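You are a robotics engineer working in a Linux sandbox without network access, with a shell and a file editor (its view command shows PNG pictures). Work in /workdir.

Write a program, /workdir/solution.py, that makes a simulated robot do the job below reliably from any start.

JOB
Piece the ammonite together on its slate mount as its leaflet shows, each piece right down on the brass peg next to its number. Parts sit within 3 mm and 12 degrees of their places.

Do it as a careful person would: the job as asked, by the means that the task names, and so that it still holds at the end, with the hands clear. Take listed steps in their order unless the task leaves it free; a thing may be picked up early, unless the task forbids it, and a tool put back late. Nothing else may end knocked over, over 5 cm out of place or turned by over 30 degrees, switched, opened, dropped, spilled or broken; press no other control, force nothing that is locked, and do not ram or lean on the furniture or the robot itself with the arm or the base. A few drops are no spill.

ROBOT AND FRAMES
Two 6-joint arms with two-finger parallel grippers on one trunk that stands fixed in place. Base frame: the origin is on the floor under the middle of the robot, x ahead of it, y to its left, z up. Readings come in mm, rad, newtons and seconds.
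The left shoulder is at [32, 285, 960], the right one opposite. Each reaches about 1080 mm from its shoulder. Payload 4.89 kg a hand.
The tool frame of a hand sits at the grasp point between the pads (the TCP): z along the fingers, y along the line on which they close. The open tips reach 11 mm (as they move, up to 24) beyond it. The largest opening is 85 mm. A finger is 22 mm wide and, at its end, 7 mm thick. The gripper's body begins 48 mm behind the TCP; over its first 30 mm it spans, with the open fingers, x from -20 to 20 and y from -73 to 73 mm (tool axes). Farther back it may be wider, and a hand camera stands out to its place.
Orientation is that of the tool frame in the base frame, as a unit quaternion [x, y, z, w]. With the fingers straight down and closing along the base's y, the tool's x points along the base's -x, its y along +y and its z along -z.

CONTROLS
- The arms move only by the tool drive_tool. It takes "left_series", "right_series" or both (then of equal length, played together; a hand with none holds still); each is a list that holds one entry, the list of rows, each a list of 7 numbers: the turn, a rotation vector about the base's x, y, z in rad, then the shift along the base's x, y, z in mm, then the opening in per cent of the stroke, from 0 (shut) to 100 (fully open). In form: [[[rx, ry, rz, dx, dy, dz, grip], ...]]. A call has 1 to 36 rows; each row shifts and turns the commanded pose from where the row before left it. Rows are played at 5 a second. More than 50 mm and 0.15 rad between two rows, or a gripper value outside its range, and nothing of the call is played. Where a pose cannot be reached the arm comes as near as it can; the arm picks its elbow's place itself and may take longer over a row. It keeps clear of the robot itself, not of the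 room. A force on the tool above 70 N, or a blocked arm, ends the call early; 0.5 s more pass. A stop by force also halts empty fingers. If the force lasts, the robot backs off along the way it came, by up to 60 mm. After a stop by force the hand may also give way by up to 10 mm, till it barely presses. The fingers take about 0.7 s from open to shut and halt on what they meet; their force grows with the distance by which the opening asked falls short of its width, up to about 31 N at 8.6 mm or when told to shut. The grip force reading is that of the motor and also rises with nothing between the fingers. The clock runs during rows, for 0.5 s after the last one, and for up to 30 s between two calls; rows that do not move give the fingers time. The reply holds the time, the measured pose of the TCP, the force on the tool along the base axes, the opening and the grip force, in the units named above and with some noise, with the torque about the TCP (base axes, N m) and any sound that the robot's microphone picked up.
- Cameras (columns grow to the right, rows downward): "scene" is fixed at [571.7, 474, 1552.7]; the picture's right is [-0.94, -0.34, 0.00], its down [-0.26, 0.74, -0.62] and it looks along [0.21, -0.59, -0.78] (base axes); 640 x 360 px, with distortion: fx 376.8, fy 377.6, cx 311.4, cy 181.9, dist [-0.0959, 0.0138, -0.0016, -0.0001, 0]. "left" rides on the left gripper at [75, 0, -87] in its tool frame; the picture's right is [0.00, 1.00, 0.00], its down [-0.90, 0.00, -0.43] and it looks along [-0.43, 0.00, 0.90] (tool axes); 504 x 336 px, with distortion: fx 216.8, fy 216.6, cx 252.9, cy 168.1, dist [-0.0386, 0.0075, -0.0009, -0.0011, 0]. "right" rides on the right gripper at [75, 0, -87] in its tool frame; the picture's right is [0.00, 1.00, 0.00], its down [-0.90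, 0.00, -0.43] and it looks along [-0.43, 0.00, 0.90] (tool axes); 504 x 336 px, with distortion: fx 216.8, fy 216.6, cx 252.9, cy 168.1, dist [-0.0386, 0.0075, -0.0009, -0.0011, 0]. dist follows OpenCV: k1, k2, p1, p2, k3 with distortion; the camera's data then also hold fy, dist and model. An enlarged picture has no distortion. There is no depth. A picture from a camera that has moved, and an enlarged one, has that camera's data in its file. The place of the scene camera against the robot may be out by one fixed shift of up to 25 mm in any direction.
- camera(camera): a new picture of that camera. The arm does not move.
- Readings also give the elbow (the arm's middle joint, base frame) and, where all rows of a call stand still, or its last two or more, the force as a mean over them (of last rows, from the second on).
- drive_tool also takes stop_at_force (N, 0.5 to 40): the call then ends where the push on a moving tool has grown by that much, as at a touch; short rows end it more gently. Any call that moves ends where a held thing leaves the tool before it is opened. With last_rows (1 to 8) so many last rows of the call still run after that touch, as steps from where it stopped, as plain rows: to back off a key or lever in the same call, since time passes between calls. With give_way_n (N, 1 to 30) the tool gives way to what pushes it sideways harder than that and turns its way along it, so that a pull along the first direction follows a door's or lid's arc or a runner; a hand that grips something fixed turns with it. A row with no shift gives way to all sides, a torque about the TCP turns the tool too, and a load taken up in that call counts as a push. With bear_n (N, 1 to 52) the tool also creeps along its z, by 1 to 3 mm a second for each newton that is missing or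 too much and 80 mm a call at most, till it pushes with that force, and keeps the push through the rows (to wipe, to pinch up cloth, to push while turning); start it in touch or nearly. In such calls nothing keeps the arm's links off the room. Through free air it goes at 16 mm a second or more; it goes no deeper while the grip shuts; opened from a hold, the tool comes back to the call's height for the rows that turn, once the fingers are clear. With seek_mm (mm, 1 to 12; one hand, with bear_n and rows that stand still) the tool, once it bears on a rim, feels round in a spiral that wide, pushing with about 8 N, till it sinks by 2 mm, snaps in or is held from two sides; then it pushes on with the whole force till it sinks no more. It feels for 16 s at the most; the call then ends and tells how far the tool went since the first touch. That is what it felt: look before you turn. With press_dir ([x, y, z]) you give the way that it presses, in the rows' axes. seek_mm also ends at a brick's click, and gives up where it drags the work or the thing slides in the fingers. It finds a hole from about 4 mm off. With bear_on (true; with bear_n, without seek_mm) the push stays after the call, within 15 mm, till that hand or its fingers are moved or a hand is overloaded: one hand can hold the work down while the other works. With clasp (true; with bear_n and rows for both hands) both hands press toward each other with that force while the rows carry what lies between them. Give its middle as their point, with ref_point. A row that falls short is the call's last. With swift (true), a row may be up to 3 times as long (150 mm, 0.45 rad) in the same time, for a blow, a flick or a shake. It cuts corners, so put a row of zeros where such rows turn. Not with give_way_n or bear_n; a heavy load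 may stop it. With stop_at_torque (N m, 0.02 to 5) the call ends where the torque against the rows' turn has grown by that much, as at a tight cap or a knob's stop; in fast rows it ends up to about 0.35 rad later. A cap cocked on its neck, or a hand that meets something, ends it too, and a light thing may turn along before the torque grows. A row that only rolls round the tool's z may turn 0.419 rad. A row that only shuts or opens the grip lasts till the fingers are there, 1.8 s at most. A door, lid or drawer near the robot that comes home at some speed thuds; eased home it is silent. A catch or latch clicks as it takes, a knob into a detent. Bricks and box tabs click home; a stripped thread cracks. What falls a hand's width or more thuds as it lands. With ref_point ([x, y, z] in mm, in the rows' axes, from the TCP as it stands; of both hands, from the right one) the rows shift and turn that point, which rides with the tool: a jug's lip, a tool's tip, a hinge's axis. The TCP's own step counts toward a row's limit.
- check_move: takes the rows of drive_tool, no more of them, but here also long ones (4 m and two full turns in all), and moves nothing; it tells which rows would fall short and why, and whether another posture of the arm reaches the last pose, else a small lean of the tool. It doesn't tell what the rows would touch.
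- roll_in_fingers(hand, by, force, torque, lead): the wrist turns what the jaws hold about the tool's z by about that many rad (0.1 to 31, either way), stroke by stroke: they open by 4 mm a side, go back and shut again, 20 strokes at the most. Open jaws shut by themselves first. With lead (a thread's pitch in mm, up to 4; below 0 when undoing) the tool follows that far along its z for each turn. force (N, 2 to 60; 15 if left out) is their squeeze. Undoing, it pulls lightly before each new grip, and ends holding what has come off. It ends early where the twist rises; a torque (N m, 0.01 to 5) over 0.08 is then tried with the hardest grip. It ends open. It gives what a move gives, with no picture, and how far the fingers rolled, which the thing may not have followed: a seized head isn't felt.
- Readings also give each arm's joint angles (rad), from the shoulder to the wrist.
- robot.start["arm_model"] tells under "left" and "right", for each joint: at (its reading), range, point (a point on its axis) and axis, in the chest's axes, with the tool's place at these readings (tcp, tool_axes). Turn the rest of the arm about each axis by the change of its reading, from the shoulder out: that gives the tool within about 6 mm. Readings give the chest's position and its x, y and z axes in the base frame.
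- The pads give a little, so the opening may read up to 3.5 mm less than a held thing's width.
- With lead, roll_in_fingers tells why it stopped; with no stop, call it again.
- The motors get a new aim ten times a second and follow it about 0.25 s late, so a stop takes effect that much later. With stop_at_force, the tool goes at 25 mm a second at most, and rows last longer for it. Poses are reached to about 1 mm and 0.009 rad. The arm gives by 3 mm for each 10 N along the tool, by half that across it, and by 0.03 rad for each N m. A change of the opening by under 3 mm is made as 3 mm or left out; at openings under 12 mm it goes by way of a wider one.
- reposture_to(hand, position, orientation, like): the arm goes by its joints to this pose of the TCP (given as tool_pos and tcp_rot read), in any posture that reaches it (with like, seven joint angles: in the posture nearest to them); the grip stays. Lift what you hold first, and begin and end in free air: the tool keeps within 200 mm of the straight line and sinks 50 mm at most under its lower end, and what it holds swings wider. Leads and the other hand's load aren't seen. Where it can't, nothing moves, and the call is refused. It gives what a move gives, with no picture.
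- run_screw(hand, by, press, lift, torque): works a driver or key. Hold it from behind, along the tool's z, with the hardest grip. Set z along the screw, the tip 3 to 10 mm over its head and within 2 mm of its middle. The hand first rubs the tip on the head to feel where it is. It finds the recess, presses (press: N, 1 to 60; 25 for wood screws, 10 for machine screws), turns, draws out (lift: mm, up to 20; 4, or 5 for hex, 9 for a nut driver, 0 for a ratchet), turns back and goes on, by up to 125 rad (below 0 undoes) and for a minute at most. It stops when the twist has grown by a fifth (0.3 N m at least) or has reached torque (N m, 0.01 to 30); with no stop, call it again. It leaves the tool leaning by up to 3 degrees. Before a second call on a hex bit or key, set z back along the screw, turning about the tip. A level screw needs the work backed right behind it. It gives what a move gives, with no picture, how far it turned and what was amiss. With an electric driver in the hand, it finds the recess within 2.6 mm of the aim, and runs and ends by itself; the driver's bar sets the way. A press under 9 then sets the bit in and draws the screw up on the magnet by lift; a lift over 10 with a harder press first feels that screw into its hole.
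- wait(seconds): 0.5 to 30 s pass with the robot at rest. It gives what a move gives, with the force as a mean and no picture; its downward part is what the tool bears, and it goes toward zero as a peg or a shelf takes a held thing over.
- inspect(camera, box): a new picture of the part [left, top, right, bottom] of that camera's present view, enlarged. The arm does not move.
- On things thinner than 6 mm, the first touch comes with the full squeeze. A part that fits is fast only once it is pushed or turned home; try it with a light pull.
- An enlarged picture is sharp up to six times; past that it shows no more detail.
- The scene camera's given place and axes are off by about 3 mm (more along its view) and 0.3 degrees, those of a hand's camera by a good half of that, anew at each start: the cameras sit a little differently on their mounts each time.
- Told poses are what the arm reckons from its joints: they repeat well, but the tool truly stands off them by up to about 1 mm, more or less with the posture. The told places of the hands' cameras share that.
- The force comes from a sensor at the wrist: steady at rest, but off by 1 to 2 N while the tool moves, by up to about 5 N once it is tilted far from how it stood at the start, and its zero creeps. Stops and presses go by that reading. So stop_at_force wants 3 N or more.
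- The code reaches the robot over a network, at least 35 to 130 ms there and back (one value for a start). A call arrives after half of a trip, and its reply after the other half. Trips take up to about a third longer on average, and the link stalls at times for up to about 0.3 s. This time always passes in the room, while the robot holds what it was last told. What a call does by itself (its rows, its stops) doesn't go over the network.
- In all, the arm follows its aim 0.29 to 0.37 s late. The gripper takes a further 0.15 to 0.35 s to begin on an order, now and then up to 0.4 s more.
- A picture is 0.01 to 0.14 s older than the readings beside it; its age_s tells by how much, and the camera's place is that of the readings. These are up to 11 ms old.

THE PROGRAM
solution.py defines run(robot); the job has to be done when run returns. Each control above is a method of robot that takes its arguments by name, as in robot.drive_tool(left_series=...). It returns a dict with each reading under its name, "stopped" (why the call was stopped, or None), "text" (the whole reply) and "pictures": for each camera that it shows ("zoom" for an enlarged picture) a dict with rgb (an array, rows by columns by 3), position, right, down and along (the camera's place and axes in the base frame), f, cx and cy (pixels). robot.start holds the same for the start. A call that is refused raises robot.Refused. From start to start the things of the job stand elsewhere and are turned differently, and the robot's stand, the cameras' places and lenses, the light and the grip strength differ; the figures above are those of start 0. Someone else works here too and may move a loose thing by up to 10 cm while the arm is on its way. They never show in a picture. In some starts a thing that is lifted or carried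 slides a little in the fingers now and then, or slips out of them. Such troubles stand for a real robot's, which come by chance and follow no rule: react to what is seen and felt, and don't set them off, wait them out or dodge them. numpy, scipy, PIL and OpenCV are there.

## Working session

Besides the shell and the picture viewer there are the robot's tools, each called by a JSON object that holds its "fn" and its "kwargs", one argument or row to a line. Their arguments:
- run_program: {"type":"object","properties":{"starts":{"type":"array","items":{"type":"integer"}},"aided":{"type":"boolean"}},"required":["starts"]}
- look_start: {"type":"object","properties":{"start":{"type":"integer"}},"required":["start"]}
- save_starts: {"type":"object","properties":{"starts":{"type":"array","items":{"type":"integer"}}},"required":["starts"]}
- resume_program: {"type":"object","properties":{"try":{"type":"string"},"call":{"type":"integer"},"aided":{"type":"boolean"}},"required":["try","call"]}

Start 0 reads:
clock: 0.0
left_tool_pos: [529.2, 184.9, 1035.8]
left_tcp_rot: [0.0, 1.0, 0.0, 0.0]
left_force: [0.0, 0.0, 0.0]
left_ft_torque: [0.0, 0.0, 0.0]
left_grip_width: 85.1
left_grasp_force: 0.0
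left_joint angles: [0.206, 0.072, 0.0, 1.773, 1.845, 1.571, 0.208]
left_elbow: [88.1, 406.9, 1384.0]
right_tool_pos: [633.4, -400.7, 990.7]
right_tcp_rot: [0.001, 1.0, 0.0, 0.0]
right_force: [0.0, 0.0, 0.0]
right_ft_torque: [0.0, 0.0, 0.0]
right_grip_width: 85.1
right_grasp_force: 0.0
right_joint angles: [-0.202, 0.22, 0.0, 1.721, 1.941, 1.571, -0.201]
right_elbow: [151.9, -431.8, 1375.1]
chest position: [-0.1, 0.1, 960.1]
chest axes: [[1.0, 0.0, 0.0], [0.0, 1.0, 0.0], [0.0, 0.0, 1.0]]
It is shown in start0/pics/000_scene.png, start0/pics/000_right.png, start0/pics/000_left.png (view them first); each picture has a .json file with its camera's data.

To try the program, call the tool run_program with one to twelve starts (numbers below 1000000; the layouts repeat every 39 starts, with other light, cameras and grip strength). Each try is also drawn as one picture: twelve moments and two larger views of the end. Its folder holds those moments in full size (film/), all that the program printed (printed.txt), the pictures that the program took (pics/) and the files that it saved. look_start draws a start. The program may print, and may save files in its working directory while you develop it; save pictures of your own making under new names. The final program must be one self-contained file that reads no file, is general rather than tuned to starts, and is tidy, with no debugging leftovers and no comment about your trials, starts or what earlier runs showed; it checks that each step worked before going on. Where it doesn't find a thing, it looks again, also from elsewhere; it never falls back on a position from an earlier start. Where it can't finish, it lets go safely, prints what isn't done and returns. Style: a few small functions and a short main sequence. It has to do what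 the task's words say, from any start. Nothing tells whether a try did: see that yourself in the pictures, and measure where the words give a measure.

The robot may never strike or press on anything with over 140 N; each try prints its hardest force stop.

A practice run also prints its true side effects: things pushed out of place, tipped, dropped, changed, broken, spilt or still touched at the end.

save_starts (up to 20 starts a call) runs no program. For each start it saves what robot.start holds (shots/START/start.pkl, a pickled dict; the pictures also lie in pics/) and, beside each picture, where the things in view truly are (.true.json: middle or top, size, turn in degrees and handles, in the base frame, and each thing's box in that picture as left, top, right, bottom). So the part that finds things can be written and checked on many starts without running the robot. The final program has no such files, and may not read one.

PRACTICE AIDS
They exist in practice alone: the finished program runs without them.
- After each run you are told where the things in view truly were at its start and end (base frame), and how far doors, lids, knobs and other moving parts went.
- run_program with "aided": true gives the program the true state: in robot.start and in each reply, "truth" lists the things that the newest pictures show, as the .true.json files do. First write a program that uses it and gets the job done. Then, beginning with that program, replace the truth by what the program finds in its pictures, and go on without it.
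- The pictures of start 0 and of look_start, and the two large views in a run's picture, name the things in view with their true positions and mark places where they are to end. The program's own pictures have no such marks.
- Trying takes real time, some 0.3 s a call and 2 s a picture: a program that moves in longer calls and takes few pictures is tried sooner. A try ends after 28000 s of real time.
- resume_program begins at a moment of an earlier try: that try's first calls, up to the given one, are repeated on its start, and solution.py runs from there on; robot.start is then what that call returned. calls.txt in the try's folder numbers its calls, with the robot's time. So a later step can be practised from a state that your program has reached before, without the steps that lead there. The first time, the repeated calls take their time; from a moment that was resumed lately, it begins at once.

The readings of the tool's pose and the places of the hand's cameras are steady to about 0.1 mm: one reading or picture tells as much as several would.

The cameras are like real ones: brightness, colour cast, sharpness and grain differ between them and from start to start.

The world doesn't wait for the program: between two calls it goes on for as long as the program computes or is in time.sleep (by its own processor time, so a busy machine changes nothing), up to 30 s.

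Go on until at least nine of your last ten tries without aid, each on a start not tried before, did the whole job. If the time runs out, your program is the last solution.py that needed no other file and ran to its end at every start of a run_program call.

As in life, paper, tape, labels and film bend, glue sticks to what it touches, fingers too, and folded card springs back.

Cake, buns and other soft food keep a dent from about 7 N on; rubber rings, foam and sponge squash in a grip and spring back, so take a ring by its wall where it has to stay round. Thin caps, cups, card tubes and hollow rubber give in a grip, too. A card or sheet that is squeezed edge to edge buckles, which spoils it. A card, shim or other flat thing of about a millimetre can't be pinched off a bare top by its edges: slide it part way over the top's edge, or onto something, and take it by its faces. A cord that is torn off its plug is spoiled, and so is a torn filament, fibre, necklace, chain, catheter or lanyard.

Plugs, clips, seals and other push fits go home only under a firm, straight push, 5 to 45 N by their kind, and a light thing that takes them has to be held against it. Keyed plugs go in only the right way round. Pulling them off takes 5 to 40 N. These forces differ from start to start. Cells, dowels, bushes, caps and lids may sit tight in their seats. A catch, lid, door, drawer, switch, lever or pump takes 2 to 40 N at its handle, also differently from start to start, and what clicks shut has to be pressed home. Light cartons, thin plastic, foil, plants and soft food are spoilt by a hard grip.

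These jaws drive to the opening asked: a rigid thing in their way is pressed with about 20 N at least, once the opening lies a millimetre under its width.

```bash
cd /workdir; ls -laR . | head -50; cat start0/pics/*.json
```

```text
.:
total 16
drwxr-xr-x  4 agent agent 4096 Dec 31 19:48 .
drwxr-xr-x 22 root  root  4096 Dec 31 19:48 ..
drwxr-xr-x  2 agent agent 4096 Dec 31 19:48 pics
drwxr-xr-x  3 agent agent 4096 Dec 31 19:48 start0

./pics:
total 8
drwxr-xr-x 2 agent agent 4096 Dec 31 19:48 .
drwxr-xr-x 4 agent agent 4096 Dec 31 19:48 ..

./start0:
total 12
drwxr-xr-x 3 agent agent 4096 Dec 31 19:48 .
drwxr-xr-x 4 agent agent 4096 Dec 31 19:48 ..
drwxr-xr-x 2 agent agent 4096 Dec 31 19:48 pics

./start0/pics:
total 904
drwxr-xr-x 2 agent agent   4096 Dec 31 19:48 .
drwxr-xr-x 3 agent agent   4096 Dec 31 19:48 ..
-rw-r--r-- 1 agent agent    273 Jan  1  1970 000_left.json
-rw-r--r-- 1 agent agent 224103 Jan  1  1970 000_left.png
-rw-r--r-- 1 agent agent    275 Jan  1  1970 000_right.json
-rw-r--r-- 1 agent agent 254724 Jan  1  1970 000_right.png
-rw-r--r-- 1 agent agent    275 Jan  1  1970 000_scene.json
-rw-r--r-- 1 agent agent 418758 Jan  1  1970 000_scene.png
{"position": [453.3, 183.6, 1122.2], "right": [0.0001, 1.0, 0.0006], "down": [0.9031, -0.0004, 0.4294], "along": [0.4294, 0.0005, -0.9031], "f": 216.8, "cx": 252.9, "cy": 168.1, "fy": 216.6, "dist": [-0.0386, 0.0075, -0.0009, -0.0011, 0], "model": "radial", "age_s": 0.071}{"position": [558.0, -400.6, 1078.8], "right": [0.0016, 1.0, 0.0005], "down": [0.9033, -0.0016, 0.4291], "along": [0.4291, -0.0002, -0.9033], "f": 216.8, "cx": 252.9, "cy": 168.1, "fy": 216.6, "dist": [-0.0386, 0.0075, -0.0009, -0.0011, 0], "model": "radial", "age_s": 0.095}{"position": [571.7, 474.0, 1552.7], "right": [-0.9421, -0.3355, 0.0],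 "down": [-0.2624, 0.7368, -0.6231], "along": [0.209, -0.587, -0.7821], "f": 376.8, "cx": 311.4, "cy": 181.9, "fy": 377.6, "dist": [-0.0959, 0.0138, -0.0016, -0.0001, 0], "model": "radial", "age_s": 0.081}
```

View /workdir/start0/pics/000_scene.png

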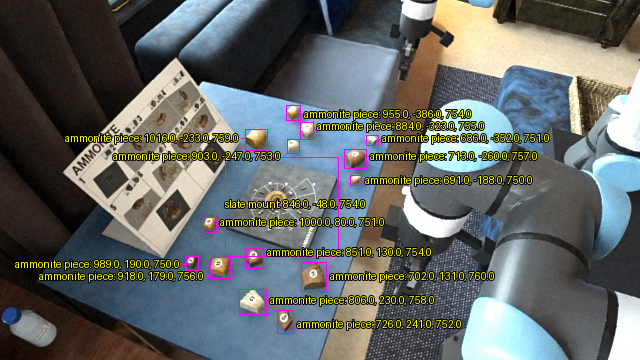

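View /workdir/start0/pics/000_right.png

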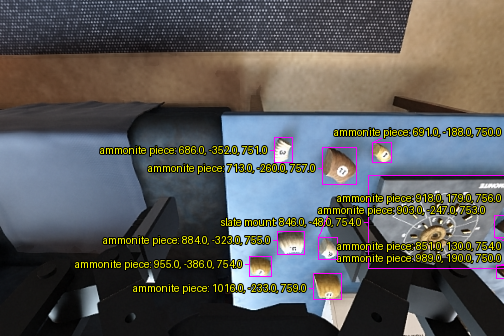

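View /workdir/start0/pics/000_left.png

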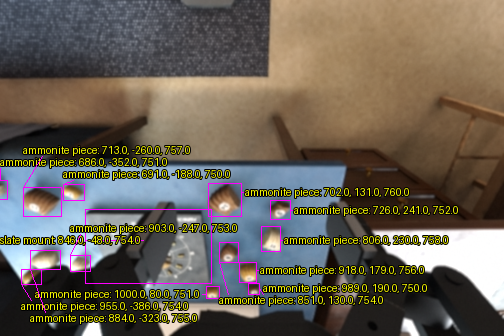

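{"fn": "save_starts", "kwargs": {
  "starts": [0,1,2,3,4,5,6,7,8,9,10,11,12,13,14,15,16,17,18,19]
}}

```text
shots/0: start.pkl, pics/000_scene.true.json, pics/000_right.true.json, pics/000_left.true.json
shots/1: start.pkl, pics/000_scene.true.json, pics/000_right.true.json, pics/000_left.true.json
shots/2: start.pkl, pics/000_scene.true.json, pics/000_right.true.json, pics/000_left.true.json
shots/3: start.pkl, pics/000_scene.true.json, pics/000_right.true.json, pics/000_left.true.json
shots/4: start.pkl, pics/000_scene.true.json, pics/000_right.true.json, pics/000_left.true.json
shots/5: start.pkl, pics/000_scene.true.json, pics/000_right.true.json, pics/000_left.true.json
shots/6: start.pkl, pics/000_scene.true.json, pics/000_right.true.json, pics/000_left.true.json
shots/7: start.pkl, pics/000_scene.true.json, pics/000_right.true.json, pics/000_left.true.json
shots/8: start.pkl, pics/000_scene.true.json, pics/000_right.true.json, pics/000_left.true.json
shots/9: start.pkl, pics/000_scene.true.json, pics/000_right.true.json, pics/000_left.true.json
shots/10: start.pkl, pics/000_scene.true.json, pics/000_right.true.json, pics/000_left.true.json
shots/11: start.pkl, pics/000_scene.true.json, pics/000_right.true.json, pics/000_left.true.json
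shots/12: start.pkl, pics/000_scene.true.json, pics/000_right.true.json, pics/000_left.true.json
shots/13: start.pkl, pics/000_scene.true.json, pics/000_right.true.json, pics/000_left.true.json
shots/14: start.pkl, pics/000_scene.true.json, pics/000_right.true.json, pics/000_left.true.json
shots/15: start.pkl, pics/000_scene.true.json, pics/000_right.true.json, pics/000_left.true.json
shots/16: start.pkl, pics/000_scene.true.json, pics/000_right.true.json, pics/000_left.true.json
shots/17: start.pkl, pics/000_scene.true.json, pics/000_right.true.json, pics/000_left.true.json
shots/18: start.pkl, pics/000_scene.true.json, pics/000_right.true.json, pics/000_left.true.json
shots/19: start.pkl, pics/000_scene.true.json, pics/000_right.true.json, pics/000_left.true.json
```

```bash
cd /workdir; nproc; free -g; python3 -c "import cv2, numpy, scipy, PIL; print(cv2.__version__, numpy.__version__, scipy.__version__, PIL.__version__)"; pip list 2>/dev/null; fc-list | head -30; which gcc g++ cc
```

```text
2
               total        used        free      shared  buff/cache   available
Mem:               3           0           3           0           0           3
Swap:              0           0           0
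4.12.0 2.3.5 1.16.1 12.3.0bash: fc-list: command not found
which: no gcc in (/usr/local/sbin:/usr/local/bin:/usr/sbin:/usr/bin:/sbin:/bin)
which: no g++ in (/usr/local/sbin:/usr/local/bin:/usr/sbin:/usr/bin:/sbin:/bin)
which: no cc in (/usr/local/sbin:/usr/local/bin:/usr/sbin:/usr/bin:/sbin:/bin)
```

```bash
cd /workdir; cat shots/0/pics/000_scene.true.json; echo; python3 -c "
import pickle
d=pickle.load(open('shots/0/start.pkl','rb'))
for k,v in d.items():
    if k=='pictures':
        for c,p in v.items(): print(c,{a:(b if a!='rgb' else b.shape) for a,b in p.items()})
    else: print(k,':',v)
"
python3 -c "
import cv2, numpy as np
ims=[cv2.imread(f'shots/{i}/pics/000_scene.png') for i in range(12)]
cv2.imwrite('/tmp/a.png',np.vstack([np.hstack(ims[i*3:i*3+3]) for i in range(4)]))
"
```

```text
{"time_s": 0.0, "things": [{"name": "slate mount", "centre": [846.0, -48.0, 754.0], "size": [250.0, 220.0, 29.0], "yaw": -90.0, "tilt": 0, "foot_top_z": [740.0, 769.0], "box": [225, 157, 338, 256]}, {"name": "ammonite piece", "centre": [691.0, -188.0, 750.0], "size": [22.0, 33.0, 19.0], "yaw": 148.0, "tilt": 0, "foot_top_z": [740.0, 759.0], "box": [350, 175, 361, 185]}, {"name": "ammonite piece", "centre": [989.0, 190.0, 750.0], "size": [23.0, 30.0, 20.0], "yaw": -165.0, "tilt": 0, "foot_top_z": [740.0, 760.0], "box": [186, 256, 198, 270]}, {"name": "ammonite piece", "centre": [686.0, -352.0, 751.0], "size": [26.0, 39.0, 22.0], "yaw": -95.0, "tilt": 0, "foot_top_z": [740.0, 762.0], "box": [366, 135, 378, 145]}, {"name": "ammonite piece", "centre": [1000.0, 80.0, 751.0], "size": [27.0, 32.0, 23.0], "yaw": -165.0, "tilt": 0, "foot_top_z": [740.0, 763.0], "box": [203, 217, 216, 232]}, {"name": "ammonite piece", "centre": [726.0, 241.0, 752.0], "size": [30.0, 43.0, 24.0], "yaw": 52.0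, "tilt": 0, "foot_top_z": [740.0, 764.0], "box": [277, 310, 293, 333]}, {"name": "ammonite piece", "centre": [903.0, -247.0, 753.0], "size": [32.0, 34.0, 26.0], "yaw": 143.0, "tilt": 0, "foot_top_z": [740.0, 766.0], "box": [287, 139, 299, 153]}, {"name": "ammonite piece", "centre": [955.0, -386.0, 754.0], "size": [35.0, 47.0, 27.0], "yaw": 171.0, "tilt": 0, "foot_top_z": [740.0, 767.0], "box": [286, 105, 300, 120]}, {"name": "ammonite piece", "centre": [851.0, 130.0, 754.0], "size": [37.0, 37.0, 29.0], "yaw": -116.0, "tilt": 0, "foot_top_z": [740.0, 769.0], "box": [246, 248, 263, 268]}, {"name": "ammonite piece", "centre": [884.0, -323.0, 755.0], "size": [40.0, 52.0, 31.0], "yaw": -170.0, "tilt": 0, "foot_top_z": [740.0, 771.0], "box": [300, 122, 313, 139]}, {"name": "ammonite piece", "centre": [918.0, 179.0, 756.0], "size": [42.0, 40.0, 32.0], "yaw": -162.0, "tilt": 0, "foot_top_z": [740.0, 772.0], "box": [210, 257, 230, 278]}, {"name": "ammonite piece", "centre": [713.0, -260.0, 757.0], "size": [46.0, 55.0, 34.0], "yaw": 154.0, "tilt": 0, "foot_top_z": [740.0, 774.0], "box": [344, 149, 366, 168]}, {"name": "ammonite piece", "centre": [806.0, 230.0, 758.0], "size": [48.0, 43.0, 36.0], "yaw": -14.0, "tilt": 0, "foot_top_z": [740.0, 776.0], "box": [239, 289, 266, 314]}, {"name": "ammonite piece", "centre": [1016.0, -233.0, 759.0], "size": [52.0, 58.0, 38.0], "yaw": 177.0, "tilt": 0, "foot_top_z": [740.0, 778.0], "box": [245, 129, 267, 150]}, {"name": "ammonite piece", "centre": [702.0, 131.0, 760.0], "size": [55.0, 53.0, 39.0], "yaw": -136.0, "tilt": 0, "foot_top_z": [740.0, 779.0], "box": [301, 262, 326, 291]}]}
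stopped : None
text : clock: 0.0
left_tool_pos: [529.2, 184.9, 1035.8]
left_tcp_rot: [0.0, 1.0, 0.0, 0.0]
left_force: [0.0, 0.0, 0.0]
left_ft_torque: [0.0, 0.0, 0.0]
left_grip_width: 85.1
left_grasp_force: 0.0
left_joint angles: [0.206, 0.072, 0.0, 1.773, 1.845, 1.571, 0.208]
left_elbow: [88.1, 406.9, 1384.0]
right_tool_pos: [633.4, -400.7, 990.7]
right_tcp_rot: [0.001, 1.0, 0.0, 0.0]
right_force: [0.0, 0.0, 0.0]
right_ft_torque: [0.0, 0.0, 0.0]
right_grip_width: 85.1
right_grasp_force: 0.0
right_joint angles: [-0.202, 0.22, 0.0, 1.721, 1.941, 1.571, -0.201]
right_elbow: [151.9, -431.8, 1375.1]
chest position: [-0.1, 0.1, 960.1]
chest axes: [[1.0, 0.0, 0.0], [0.0, 1.0, 0.0], [0.0, 0.0, 1.0]]
clock : 0.0
left_tool_pos : [529.2, 184.9, 1035.8]
left_tcp_rot : [0.0, 1.0, 0.0, 0.0]
left_force : [0.0, 0.0, 0.0]
left_ft_torque : [0.0, 0.0, 0.0]
left_grip_width : 85.1
left_grasp_force : 0.0
left_joint angles : [0.206, 0.072, 0.0, 1.773, 1.845, 1.571, 0.208]
left_elbow : [88.1, 406.9, 1384.0]
right_tool_pos : [633.4, -400.7, 990.7]
right_tcp_rot : [0.001, 1.0, 0.0, 0.0]
right_force : [0.0, 0.0, 0.0]
right_ft_torque : [0.0, 0.0, 0.0]
right_grip_width : 85.1
right_grasp_force : 0.0
right_joint angles : [-0.202, 0.22, 0.0, 1.721, 1.941, 1.571, -0.201]
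right_elbow : [151.9, -431.8, 1375.1]
chest position : [-0.1, 0.1, 960.1]
chest axes : [[1.0, 0.0, 0.0], [0.0, 1.0, 0.0], [0.0, 0.0, 1.0]]
scene {'position': array([ 571.7,  474. , 1552.7]), 'right': array([-0.9421, -0.3355,  0.    ]), 'down': array([-0.2624,  0.7368, -0.6231]), 'along': array([ 0.209 , -0.587 , -0.7821]), 'f': 376.8, 'cx': 311.4, 'cy': 181.9, 'fy': 377.6, 'dist': array([-0.0959,  0.0138, -0.0016, -0.0001,  0.    ]), 'model': 'radial', 'age_s': 0.081, 'rgb': (360, 640, 3)}
right {'position': array([ 558. , -400.6, 1078.8]), 'right': array([1.6e-03, 1.0e+00, 5.0e-04]), 'down': array([ 0.9033, -0.0016,  0.4291]), 'along': array([ 4.291e-01, -2.000e-04, -9.033e-01]), 'f': 216.8, 'cx': 252.9, 'cy': 168.1, 'fy': 216.6, 'dist': array([-0.0386,  0.0075, -0.0009, -0.0011,  0.    ]), 'model': 'radial', 'age_s': 0.095, 'rgb': (336, 504, 3)}
left {'position': array([ 453.3,  183.6, 1122.2]), 'right': array([1.e-04, 1.e+00, 6.e-04]), 'down': array([ 9.031e-01, -4.000e-04,  4.294e-01]), 'along': array([ 4.294e-01,  5.000e-04, -9.031e-01]), 'f': 216.8, 'cx': 252.9, 'cy': 168.1, 'fy': 216.6, 'dist': array([-0.0386,  0.0075, -0.0009, -0.0011,  0.    ]), 'model': 'radial', 'age_s': 0.071, 'rgb': (336, 504, 3)}
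arm_model : {'left': {'at': [0.20665, 0.07121, 0.0, 1.77413, 1.84499, 1.57097, 0.20717], 'range': [[-2.96706, 2.96706], [-1.65806, 1.95477], [0.0, 0.0], [0.03491, 2.86234], [-1.15192, 4.76475], [-2.96706, 2.96706], [-3.05433, 3.05433]], 'point': [[60.0, 420.0, 0.0], [31.7, 284.9, 0.0], [31.7, 284.9, 0.0], [88.1, 407.0, 423.9], [457.4, 329.6, 317.7], [431.4, 205.3, 317.7], [529.2, 184.8, 217.7]], 'axis': [[0.0, 0.0, -1.0], [0.2051, 0.9787, 0.0], [0.0, 0.0, 0.0], [0.2051, 0.9787, 0.0], [-0.2051, -0.9787, 0.0], [0.9787, -0.2051, -0.0002], [0.0002, -0.0002, 1.0]], 'slides': [False, False, False, False, False, False, False], 'tcp': [529.2, 184.8, 75.6], 'tool_axes': [[-1.0, -0.0005, 0.0002], [-0.0005, 1.0, 0.0002], [-0.0002, 0.0002, -1.0]]}, 'right': {'at': [-0.20193, 0.21991, 0.0, 1.72159, 1.94081, 1.57062, -0.20106], 'range': [[-2.96706, 2.96706], [-1.65806, 1.95477], [0.0, 0.0], [0.03491, 2.86234], [-1.15192, 4.76475], [-2.96706, 2.96706], [-3.05433, 3.05433]], 'point': [[60.0, -420.0, 0.0], [87.7, -284.8, 0.0], [87.7, -284.8, 0.0], [152.3, -431.7, 414.8], [510.2, -505.0, 272.7], [535.7, -380.6, 272.7], [633.6, -400.6, 172.6]], 'axis': [[0.0, 0.0, 1.0], [0.2005, 0.9797, 0.0], [0.0, 0.0, 0.0], [0.2005, 0.9797, 0.0], [-0.2005, -0.9797, 0.0], [-0.9797, 0.2005, 0.0008], [-0.0007, 0.0003, -1.0]], 'slides': [False, False, False, False, False, False, False], 'tcp': [633.5, -400.6, 30.6], 'tool_axes': [[-1.0, 0.0009, 0.0007], [0.0009, 1.0, 0.0003], [-0.0007, 0.0003, -1.0]]}}
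```

View /tmp/a.png

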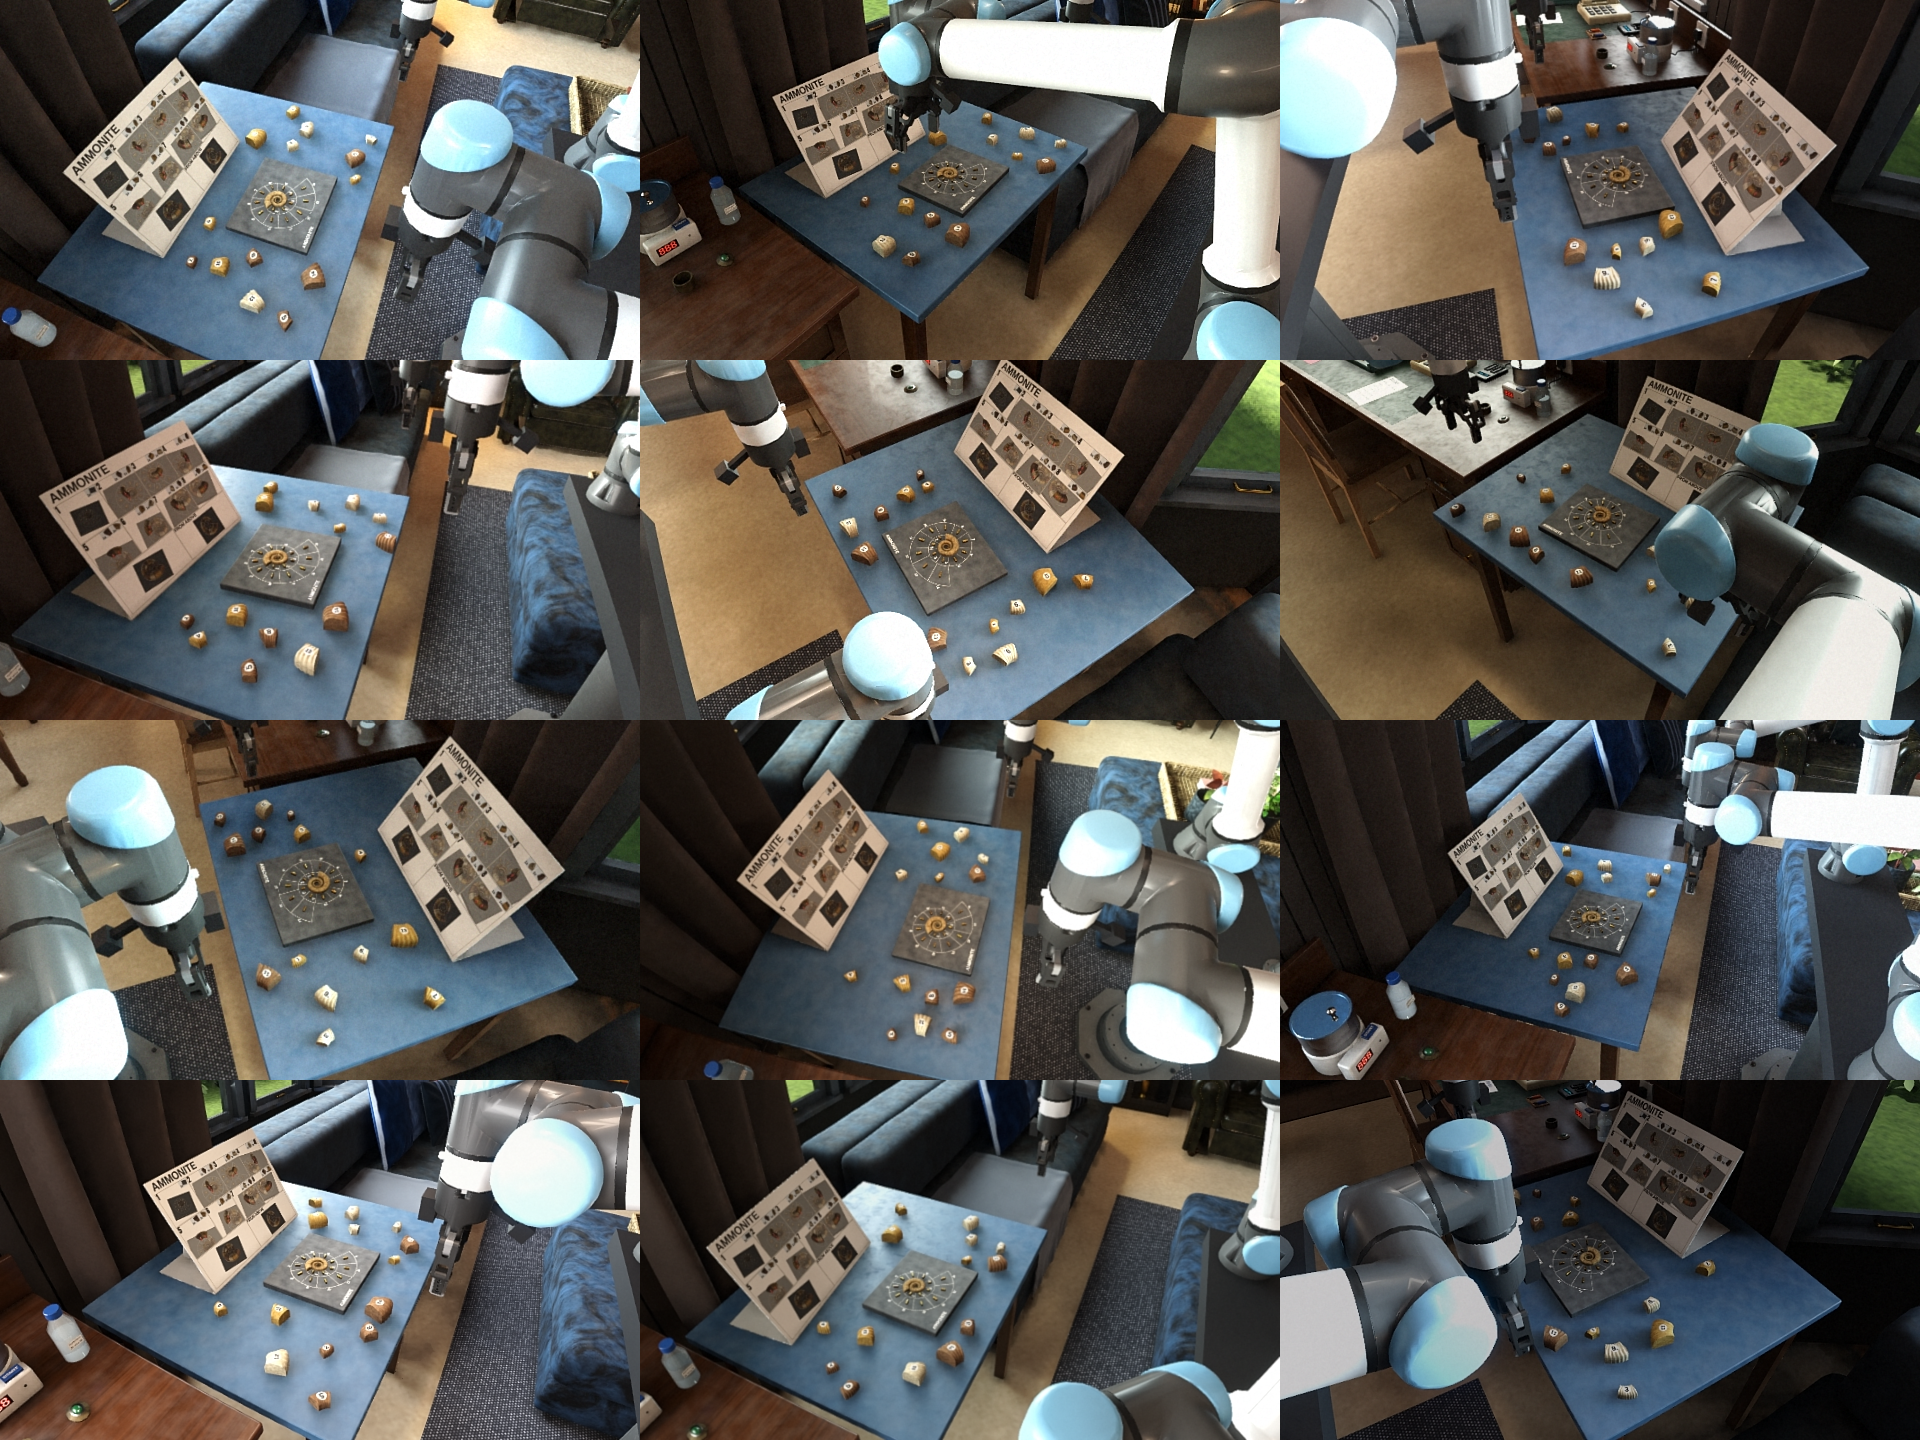

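{"fn": "save_starts", "kwargs": {
  "starts": [20,21,22,23,24,25,26,27,28]
}}

```text
shots/20: start.pkl, pics/000_scene.true.json, pics/000_right.true.json, pics/000_left.true.json
shots/21: start.pkl, pics/000_scene.true.json, pics/000_right.true.json, pics/000_left.true.json
shots/22: start.pkl, pics/000_scene.true.json, pics/000_right.true.json, pics/000_left.true.json
shots/23: start.pkl, pics/000_scene.true.json, pics/000_right.true.json, pics/000_left.true.json
shots/24: start.pkl, pics/000_scene.true.json, pics/000_right.true.json, pics/000_left.true.json
shots/25: start.pkl, pics/000_scene.true.json, pics/000_right.true.json, pics/000_left.true.json
shots/26: start.pkl, pics/000_scene.true.json, pics/000_right.true.json, pics/000_left.true.json
shots/27: start.pkl, pics/000_scene.true.json, pics/000_right.true.json, pics/000_left.true.json
shots/28: start.pkl, pics/000_scene.true.json, pics/000_right.true.json, pics/000_left.true.json
```

```bash
cd /workdir; python3 -c "
import json,pickle,numpy as np
for i in range(29):
    d=pickle.load(open(f'shots/{i}/start.pkl','rb'))
    t=json.load(open(f'shots/{i}/pics/000_scene.true.json'))['things']
    m=[x for x in t if x['name']=='slate mount']
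    p=[x for x in t if x['name']=='ammonite piece']
    o=[x['name'] for x in t if x['name'] not in('slate mount','ammonite piece')]
    c=np.array([x['centre'] for x in p])
    D=np.linalg.norm(c[:,None,:2]-c[None,:,:2],axis=2)+np.eye(len(c))*1e4
    print(i,[(x['centre'],x['size'],x['yaw']) for x in m],len(p),c.min(0),c.max(0),round(D.min()),o,set(x['tilt'] for x in p),d['left_tool_pos'],d['right_tool_pos'],d['chest position'])
for i in range(6):
    t=json.load(open(f'shots/{i}/pics/000_scene.true.json'))['things']
    print([x['size'] for x in t])
"

```

```text
0 [([846.0, -48.0, 754.0], [250.0, 220.0, 29.0], -90.0)] 14 [ 686. -386.  750.] [1016.  241.  760.] 72 [] {0} [529.2, 184.9, 1035.8] [633.4, -400.7, 990.7] [-0.1, 0.1, 960.1]
1 [([811.0, 102.0, 754.0], [250.0, 220.0, 29.0], -86.0)] 14 [ 636. -249.  750.] [984. 427. 760.] 81 [] {0} [688.0, 378.8, 1070.9] [707.7, -347.1, 1018.3] [-0.1, 0.1, 960.2]
2 [([839.0, 47.0, 754.0], [250.0, 220.0, 29.0], -91.0)] 14 [ 670. -301.  750.] [944. 407. 760.] 63 [] {0} [715.0, 330.0, 984.3] [578.7, -251.7, 1048.7] [0.1, 0.0, 959.9]
3 [([872.0, 70.0, 754.0], [250.0, 220.0, 29.0], -88.0)] 14 [ 652. -241.  750.] [1043.  384.  760.] 62 [] {0} [531.8, 176.4, 1060.9] [659.9, -283.4, 1003.7] [0.1, -0.0, 959.9]
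4 [([798.0, 51.0, 754.0], [250.0, 220.0, 29.0], -91.0)] 14 [ 631. -240.  750.] [1047.  372.  760.] 49 [] {0} [541.9, 143.5, 1048.5] [553.5, -285.7, 981.3] [0.0, -0.1, 960.1]
5 [([890.0, 69.0, 754.0], [250.0, 220.0, 29.0], -87.0)] 14 [ 677. -270.  750.] [1012.  413.  760.] 77 [] {0} [721.2, 342.9, 1008.1] [645.1, -330.9, 1003.3] [0.0, -0.1, 960.0]
6 [([795.0, 110.0, 754.0], [250.0, 220.0, 29.0], -90.0)] 14 [ 628. -238.  750.] [949. 423. 760.] 76 [] {0} [715.0, 328.5, 992.1] [534.4, -168.7, 1058.7] [-0.1, -0.2, 960.0]
7 [([824.0, -20.0, 754.0], [250.0, 220.0, 29.0], -95.0)] 14 [ 733. -391.  750.] [1030.  297.  760.] 71 [] {0} [598.3, 175.7, 1056.9] [692.8, -384.6, 980.3] [0.1, 0.1, 960.0]
8 [([800.0, 21.0, 754.0], [250.0, 220.0, 29.0], -92.0)] 14 [ 646. -328.  750.] [1027.  381.  760.] 62 [] {0} [532.6, 176.6, 1063.9] [593.5, -287.9, 990.2] [-0.0, 0.1, 960.0]
9 [([875.0, -36.0, 754.0], [250.0, 220.0, 29.0], -90.0)] 14 [ 693. -339.  750.] [1056.  310.  760.] 73 [] {0} [572.3, 167.1, 1003.1] [656.5, -416.5, 1066.6] [0.1, 0.1, 960.2]
10 [([861.0, 18.0, 754.0], [250.0, 220.0, 29.0], -92.0)] 14 [ 696. -312.  750.] [1103.  366.  760.] 75 [] {0} [406.8, 582.1, 997.9] [651.6, -325.6, 1002.8] [-0.1, 0.1, 960.2]
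11 [([790.0, 56.0, 754.0], [250.0, 220.0, 29.0], -89.0)] 14 [ 622. -289.  750.] [1048.  401.  760.] 68 [] {0} [621.7, 274.9, 1033.9] [511.4, -229.0, 1017.9] [0.1, -0.0, 959.9]
12 [([775.0, -91.0, 754.0], [250.0, 220.0, 29.0], -91.0)] 14 [ 640. -442.  750.] [960. 218. 760.] 70 [] {0} [550.1, 107.8, 1070.8] [618.3, -367.9, 1087.7] [0.0, 0.0, 960.0]
13 [([843.0, -47.0, 754.0], [250.0, 220.0, 29.0], -93.0)] 14 [ 632. -378.  750.] [949. 312. 760.] 69 [] {0} [587.0, 133.6, 1024.7] [653.3, -374.5, 1053.2] [0.2, 0.0, 960.2]
14 [([795.0, 10.0, 754.0], [250.0, 220.0, 29.0], -90.0)] 14 [ 641. -319.  750.] [996. 321. 760.] 56 [] {0} [609.3, 165.4, 1065.7] [685.9, -405.9, 995.2] [0.1, -0.0, 959.8]
15 [([798.0, 3.0, 754.0], [250.0, 220.0, 29.0], -90.0)] 14 [ 636. -332.  750.] [972. 371. 760.] 75 [] {0} [528.0, 188.2, 1039.2] [548.9, -345.6, 1013.6] [0.0, -0.0, 960.0]
16 [([876.0, -34.0, 754.0], [250.0, 220.0, 29.0], -83.0)] 14 [ 703. -391.  750.] [1068.  312.  760.] 71 [] {0} [535.9, 164.8, 1058.8] [555.9, -350.1, 1049.3] [-0.1, 0.1, 960.0]
17 [([878.0, 27.0, 754.0], [250.0, 220.0, 29.0], -87.0)] 14 [ 692. -339.  750.] [997. 304. 760.] 74 [] {0} [401.9, 588.3, 991.5] [664.3, -425.0, 1002.2] [-0.0, -0.1, 960.1]
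18 [([795.0, -40.0, 754.0], [250.0, 220.0, 29.0], -90.0)] 14 [ 637. -372.  750.] [978. 313. 760.] 67 [] {0} [580.3, 175.0, 1087.6] [667.8, -414.2, 1045.3] [-0.0, -0.2, 959.8]
19 [([771.0, 48.0, 754.0], [250.0, 220.0, 29.0], -94.0)] 14 [ 623. -276.  750.] [931. 392. 760.] 61 [] {0} [618.4, 268.1, 1084.5] [665.0, -379.5, 1046.2] [0.1, 0.1, 960.1]
20 [([804.0, -3.0, 754.0], [250.0, 220.0, 29.0], -92.0)] 14 [ 639. -342.  750.] [974. 338. 760.] 47 [] {0} [647.5, 197.8, 1031.4] [514.7, -220.5, 1081.9] [-0.1, 0.2, 959.8]
21 [([844.0, 3.0, 754.0], [250.0, 220.0, 29.0], -92.0)] 14 [ 627. -296.  750.] [988. 351. 760.] 64 [] {0} [544.5, 133.3, 1051.6] [520.4, -207.6, 1079.5] [-0.1, -0.1, 959.9]
22 [([779.0, 14.0, 754.0], [250.0, 220.0, 29.0], -91.0)] 14 [ 630. -309.  750.] [982. 364. 760.] 73 [] {0} [547.5, 119.2, 1059.0] [610.2, -271.7, 1072.3] [0.0, 0.0, 959.9]
23 [([836.0, 67.0, 754.0], [250.0, 220.0, 29.0], -92.0)] 14 [ 685. -259.  750.] [1011.  405.  760.] 73 [] {0} [597.9, 231.3, 1014.9] [535.0, -168.2, 994.7] [-0.1, -0.2, 960.0]
24 [([798.0, 22.0, 754.0], [250.0, 220.0, 29.0], -95.0)] 14 [ 641. -332.  750.] [1022.  367.  760.] 69 [] {0} [395.0, 596.1, 1015.9] [534.8, -257.4, 1070.0] [0.0, 0.0, 960.0]
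25 [([757.0, 5.0, 754.0], [250.0, 220.0, 29.0], -86.0)] 14 [ 631. -323.  750.] [954. 364. 760.] 74 [] {0} [549.9, 106.5, 1085.9] [551.8, -292.7, 1056.4] [0.0, -0.1, 960.1]
26 [([795.0, -40.0, 754.0], [250.0, 220.0, 29.0], -90.0)] 14 [ 648. -372.  750.] [933. 289. 760.] 61 [] {0} [672.2, 204.0, 990.2] [673.3, -381.1, 983.8] [-0.1, 0.1, 960.1]
27 [([795.0, 10.0, 754.0], [250.0, 220.0, 29.0], -90.0)] 14 [ 657. -342.  750.] [959. 345. 760.] 85 [] {0} [529.7, 182.8, 999.5] [549.9, -224.9, 1071.1] [0.0, 0.0, 959.9]
28 [([790.0, -42.0, 754.0], [250.0, 220.0, 29.0], -92.0)] 14 [ 651. -386.  750.] [1030.  259.  760.] 66 [] {0} [553.2, 91.8, 1058.4] [636.5, -488.5, 1052.0] [0.2, 0.1, 960.1]
[[250.0, 220.0, 29.0], [22.0, 33.0, 19.0], [23.0, 30.0, 20.0], [26.0, 39.0, 22.0], [27.0, 32.0, 23.0], [30.0, 43.0, 24.0], [32.0, 34.0, 26.0], [35.0, 47.0, 27.0], [37.0, 37.0, 29.0], [40.0, 52.0, 31.0], [42.0, 40.0, 32.0], [46.0, 55.0, 34.0], [48.0, 43.0, 36.0], [52.0, 58.0, 38.0], [55.0, 53.0, 39.0]]
[[250.0, 220.0, 29.0], [22.0, 33.0, 19.0], [23.0, 30.0, 20.0], [26.0, 39.0, 22.0], [27.0, 32.0, 23.0], [30.0, 43.0, 24.0], [32.0, 34.0, 26.0], [35.0, 47.0, 27.0], [37.0, 37.0, 29.0], [40.0, 52.0, 31.0], [42.0, 40.0, 32.0], [46.0, 55.0, 34.0], [48.0, 43.0, 36.0], [52.0, 58.0, 38.0], [55.0, 53.0, 39.0]]
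[[250.0, 220.0, 29.0], [22.0, 33.0, 19.0], [23.0, 30.0, 20.0], [26.0, 39.0, 22.0], [27.0, 32.0, 23.0], [30.0, 43.0, 24.0], [32.0, 34.0, 26.0], [35.0, 47.0, 27.0], [37.0, 37.0, 29.0], [40.0, 52.0, 31.0], [42.0, 40.0, 32.0], [46.0, 55.0, 34.0], [48.0, 43.0, 36.0], [52.0, 58.0, 38.0], [55.0, 53.0, 39.0]]
[[250.0, 220.0, 29.0], [22.0, 33.0, 19.0], [23.0, 30.0, 20.0], [26.0, 39.0, 22.0], [27.0, 32.0, 23.0], [30.0, 43.0, 24.0], [32.0, 34.0, 26.0], [35.0, 47.0, 27.0], [37.0, 37.0, 29.0], [40.0, 52.0, 31.0], [42.0, 40.0, 32.0], [46.0, 55.0, 34.0], [48.0, 43.0, 36.0], [52.0, 58.0, 38.0], [55.0, 53.0, 39.0]]
[[250.0, 220.0, 29.0], [22.0, 33.0, 19.0], [23.0, 30.0, 20.0], [26.0, 39.0, 22.0], [27.0, 32.0, 23.0], [30.0, 43.0, 24.0], [32.0, 34.0, 26.0], [35.0, 47.0, 27.0], [37.0, 37.0, 29.0], [40.0, 52.0, 31.0], [42.0, 40.0, 32.0], [46.0, 55.0, 34.0], [48.0, 43.0, 36.0], [52.0, 58.0, 38.0], [55.0, 53.0, 39.0]]
[[250.0, 220.0, 29.0], [22.0, 33.0, 19.0], [23.0, 30.0, 20.0], [26.0, 39.0, 22.0], [27.0, 32.0, 23.0], [30.0, 43.0, 24.0], [32.0, 34.0, 26.0], [35.0, 47.0, 27.0], [37.0, 37.0, 29.0], [40.0, 52.0, 31.0], [42.0, 40.0, 32.0], [46.0, 55.0, 34.0], [48.0, 43.0, 36.0], [52.0, 58.0, 38.0], [55.0, 53.0, 39.0]]
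```

```bash
mkdir -p /workdir/dev; cd /workdir; cat > dev/common.py <<'EOF'
import numpy as np, pickle
from scipy.spatial.transform import Rotation as Rot
DOWN = Rot.from_quat([0,1,0,0])
def ori(yaw=0, pitch=0):
    return Rot.from_euler('z',yaw,degrees=True)*Rot.from_euler('y',-pitch,degrees=True)*DOWN
class Arm:
    def __init__(s, robot, name):
        s.robot, s.name = robot, name
        s.pos=np.array(robot.start[name+'_tool_pos']); s.rot=Rot.from_quat(robot.start[name+'_tcp_rot']); s.grip=100
    def go(s,pos,rot=None,grip=None,step=40,**kw):
        rot = s.rot if rot is None else rot
        if grip is not None: s.grip=grip
        d=np.array(pos,float)-s.pos; rv=(rot*s.rot.inv()).as_rotvec()
        n=int(max(1,np.ceil(np.linalg.norm(d)/step),np.ceil(np.linalg.norm(rv)/0.14)))
        rows=[[*map(float,rv/n),*map(float,d/n),s.grip] for _ in range(n)]
        while rows:
            r=s.robot.drive_tool(**{s.name+'_series':[rows[:36]]},**kw); rows=rows[36:]
        s.pos=np.array(r[s.name+'_tool_pos']); s.rot=Rot.from_quat(r[s.name+'_tcp_rot'])
        print(s.name,'go',np.round(pos,1),'->',s.pos,r['stopped'],r['clock'],r[s.name+'_force'],r[s.name+'_grip_width'])
        return r
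EOF
cat dev/common.py > solution.py; cat >> solution.py <<'EOF'
def run(robot):
    T=robot.start['truth']
    print(T)
    r=robot.inspect(camera='scene',box=[50,50,250,270]); print(r['text']); print({k:v for k,v in r['pictures']['zoom'].items() if k!='rgb'}, r['pictures']['zoom']['rgb'].shape)
    robot.inspect(camera='scene',box=[220,150,345,260])
    L=Arm(robot,'left')
    r=L.go([880,-30,1000],ori(0,45)); print(r['text']); print(r.keys(), r['pictures'].keys())
    robot.camera(camera='left')
    for box in ([100,0,400,200],[120,40,260,140],[250,40,390,140],[120,120,260,220],[250,120,390,220]):
        r=robot.inspect(camera='left',box=box); print({k:v for k,v in r['pictures']['zoom'].items() if k!='rgb'}, r['pictures']['zoom']['rgb'].shape)
    L.go([846+30,-48,900],ori(0,-25))
    r=robot.camera(camera='left'); print(r['truth'])
    robot.inspect(camera='left',box=[120,30,390,250])
    L.go([846,-48,870],ori(0,0))
    robot.camera(camera='left')
EOF
```

```text
(no output)
```

{"fn": "run_program", "kwargs": {
  "starts": [0],
  "aided": true
}}

```text
start 0: the program ran to its end; ended at 7 s after 14 calls; force stops 0; side effects: none; picture: runs/003_start0/film.png
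truly, at the start (base frame, mm): slate mount middle [846.0, -48.0, 754.0], turned -90.0 degrees; ammonite piece middle [691.0, -188.0, 750.0], turned 148.0 degrees; ammonite piece middle [989.0, 190.0, 750.0], turned -165.0 degrees; ammonite piece middle [686.0, -352.0, 751.0], turned -95.0 degrees; ammonite piece middle [1000.0, 80.0, 751.0], turned -165.0 degrees; ammonite piece middle [726.0, 241.0, 752.0], turned 52.0 degrees; ammonite piece middle [903.0, -247.0, 753.0], turned 143.0 degrees; ammonite piece middle [955.0, -386.0, 754.0], turned 171.0 degrees; ammonite piece middle [851.0, 130.0, 754.0], turned -116.0 degrees; ammonite piece middle [884.0, -323.0, 755.0], turned -170.0 degrees; ammonite piece middle [918.0, 179.0, 756.0], turned -162.0 degrees; ammonite piece middle [713.0, -260.0, 757.0], turned 154.0 degrees; ammonite piece middle [806.0, 230.0, 758.0], turned -14.0 degrees; ammonite piece middle [1016.0, -233.0, 759.0], turned 177.0 degrees; ammonite piece middle [702.0, 131.0, 760.0], turned -136.0 degrees
truly, at the end (base frame, mm): slate mount middle [846.0, -48.0, 754.0], turned -90.0 degrees; ammonite piece middle [691.0, -188.0, 750.0], turned 148.0 degrees; ammonite piece middle [989.0, 190.0, 750.0], turned -165.0 degrees; ammonite piece middle [686.0, -352.0, 751.0], turned -95.0 degrees; ammonite piece middle [1000.0, 80.0, 751.0], turned -165.0 degrees; ammonite piece middle [726.0, 241.0, 752.0], turned 52.0 degrees; ammonite piece middle [903.0, -247.0, 753.0], turned 143.0 degrees; ammonite piece middle [955.0, -386.0, 754.0], turned 171.0 degrees; ammonite piece middle [851.0, 130.0, 754.0], turned -116.0 degrees; ammonite piece middle [884.0, -323.0, 755.0], turned -170.0 degrees; ammonite piece middle [918.0, 179.0, 756.0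], turned -162.0 degrees; ammonite piece middle [713.0, -260.0, 757.0], turned 154.0 degrees; ammonite piece middle [806.0, 230.0, 758.0], turned -14.0 degrees; ammonite piece middle [1016.0, -233.0, 759.0], turned 177.0 degrees; ammonite piece middle [702.0, 131.0, 760.0], turned -136.0 degrees; ammonite leaflet middle [1157.0, -7.0, 873.0], turned -90.0 degrees
e_s': 0.085} (332, 504, 3)
left go [876 -48 900] -> [876.9 -37.5 948.9] None 5.3 [0.2, 0.2, 0.0] 85.1
[{'name': 'slate mount', 'centre': [846.0, -48.0, 754.0], 'size': [250.0, 220.0, 29.0], 'yaw': -90.0, 'tilt': 0, 'foot_top_z': [740.0, 769.0]}, {'name': 'ammonite piece', 'centre': [691.0, -188.0, 750.0], 'size': [22.0, 33.0, 19.0], 'yaw': 148.0, 'tilt': 0, 'foot_top_z': [740.0, 759.0]}, {'name': 'ammonite piece', 'centre': [989.0, 190.0, 750.0], 'size': [23.0, 30.0, 20.0], 'yaw': -165.0, 'tilt': 0, 'foot_top_z': [740.0, 760.0]}, {'name': 'ammonite piece', 'centre': [686.0, -352.0, 751.0], 'size': [26.0, 39.0, 22.0], 'yaw': -95.0, 'tilt': 0, 'foot_top_z': [740.0, 762.0]}, {'name': 'ammonite piece', 'centre': [1000.0, 80.0, 751.0], 'size': [27.0, 32.0, 23.0], 'yaw': -165.0, 'tilt': 0, 'foot_top_z': [740.0, 763.0]}, {'name': 'ammonite piece', 'centre': [726.0, 241.0, 752.0], 'size': [30.0, 43.0, 24.0], 'yaw': 52.0, 'tilt': 0, 'foot_top_z': [740.0, 764.0]}, {'name': 'ammonite piece', 'centre': [903.0, -247.0, 753.0], 'size': [32.0, 34.0, 26.0], 'yaw': 143.0, 'tilt': 0, 'foot_top_z': [740.0, 766.0]}, {'name': 'ammonite piece', 'centre': [955.0, -386.0, 754.0], 'size': [35.0, 47.0, 27.0], 'yaw': 171.0, 'tilt': 0, 'foot_top_z': [740.0, 767.0]}, {'name': 'ammonite piece', 'centre': [851.0, 130.0, 754.0], 'size': [37.0, 37.0, 29.0], 'yaw': -116.0, 'tilt': 0, 'foot_top_z': [740.0, 769.0]}, {'name': 'ammonite piece', 'centre':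 [884.0, -323.0, 755.0], 'size': [40.0, 52.0, 31.0], 'yaw': -170.0, 'tilt': 0, 'foot_top_z': [740.0, 771.0]}, {'name': 'ammonite piece', 'centre': [918.0, 179.0, 756.0], 'size': [42.0, 40.0, 32.0], 'yaw': -162.0, 'tilt': 0, 'foot_top_z': [740.0, 772.0]}, {'name': 'ammonite piece', 'centre': [713.0, -260.0, 757.0], 'size': [46.0, 55.0, 34.0], 'yaw': 154.0, 'tilt': 0, 'foot_top_z': [740.0, 774.0]}, {'name': 'ammonite piece', 'centre': [806.0, 230.0, 758.0], 'size': [48.0, 43.0, 36.0], 'yaw': -14.0, 'tilt': 0, 'foot_top_z': [740.0, 776.0]}, {'name': 'ammonite piece', 'centre': [1016.0, -233.0, 759.0], 'size': [52.0, 58.0, 38.0], 'yaw': 177.0, 'tilt': 0, 'foot_top_z': [740.0, 778.0]}, {'name': 'ammonite piece', 'centre': [702.0, 131.0, 760.0], 'size': [55.0, 53.0, 39.0], 'yaw': -136.0, 'tilt': 0, 'foot_top_z': [740.0, 779.0]}, {'name': 'ammonite leaflet', 'centre': [1157.0, -7.0, 873.0], 'size': [420.0, 193.0, 265.0], 'yaw': -90.0, 'tilt': 0, 'foot_top_z': [740.0, 1005.0]}]
left go [846 -48 870] -> [844.5 -48.  870.2] None 6.9 [0.0, 0.1, 0.7] 85.1
```

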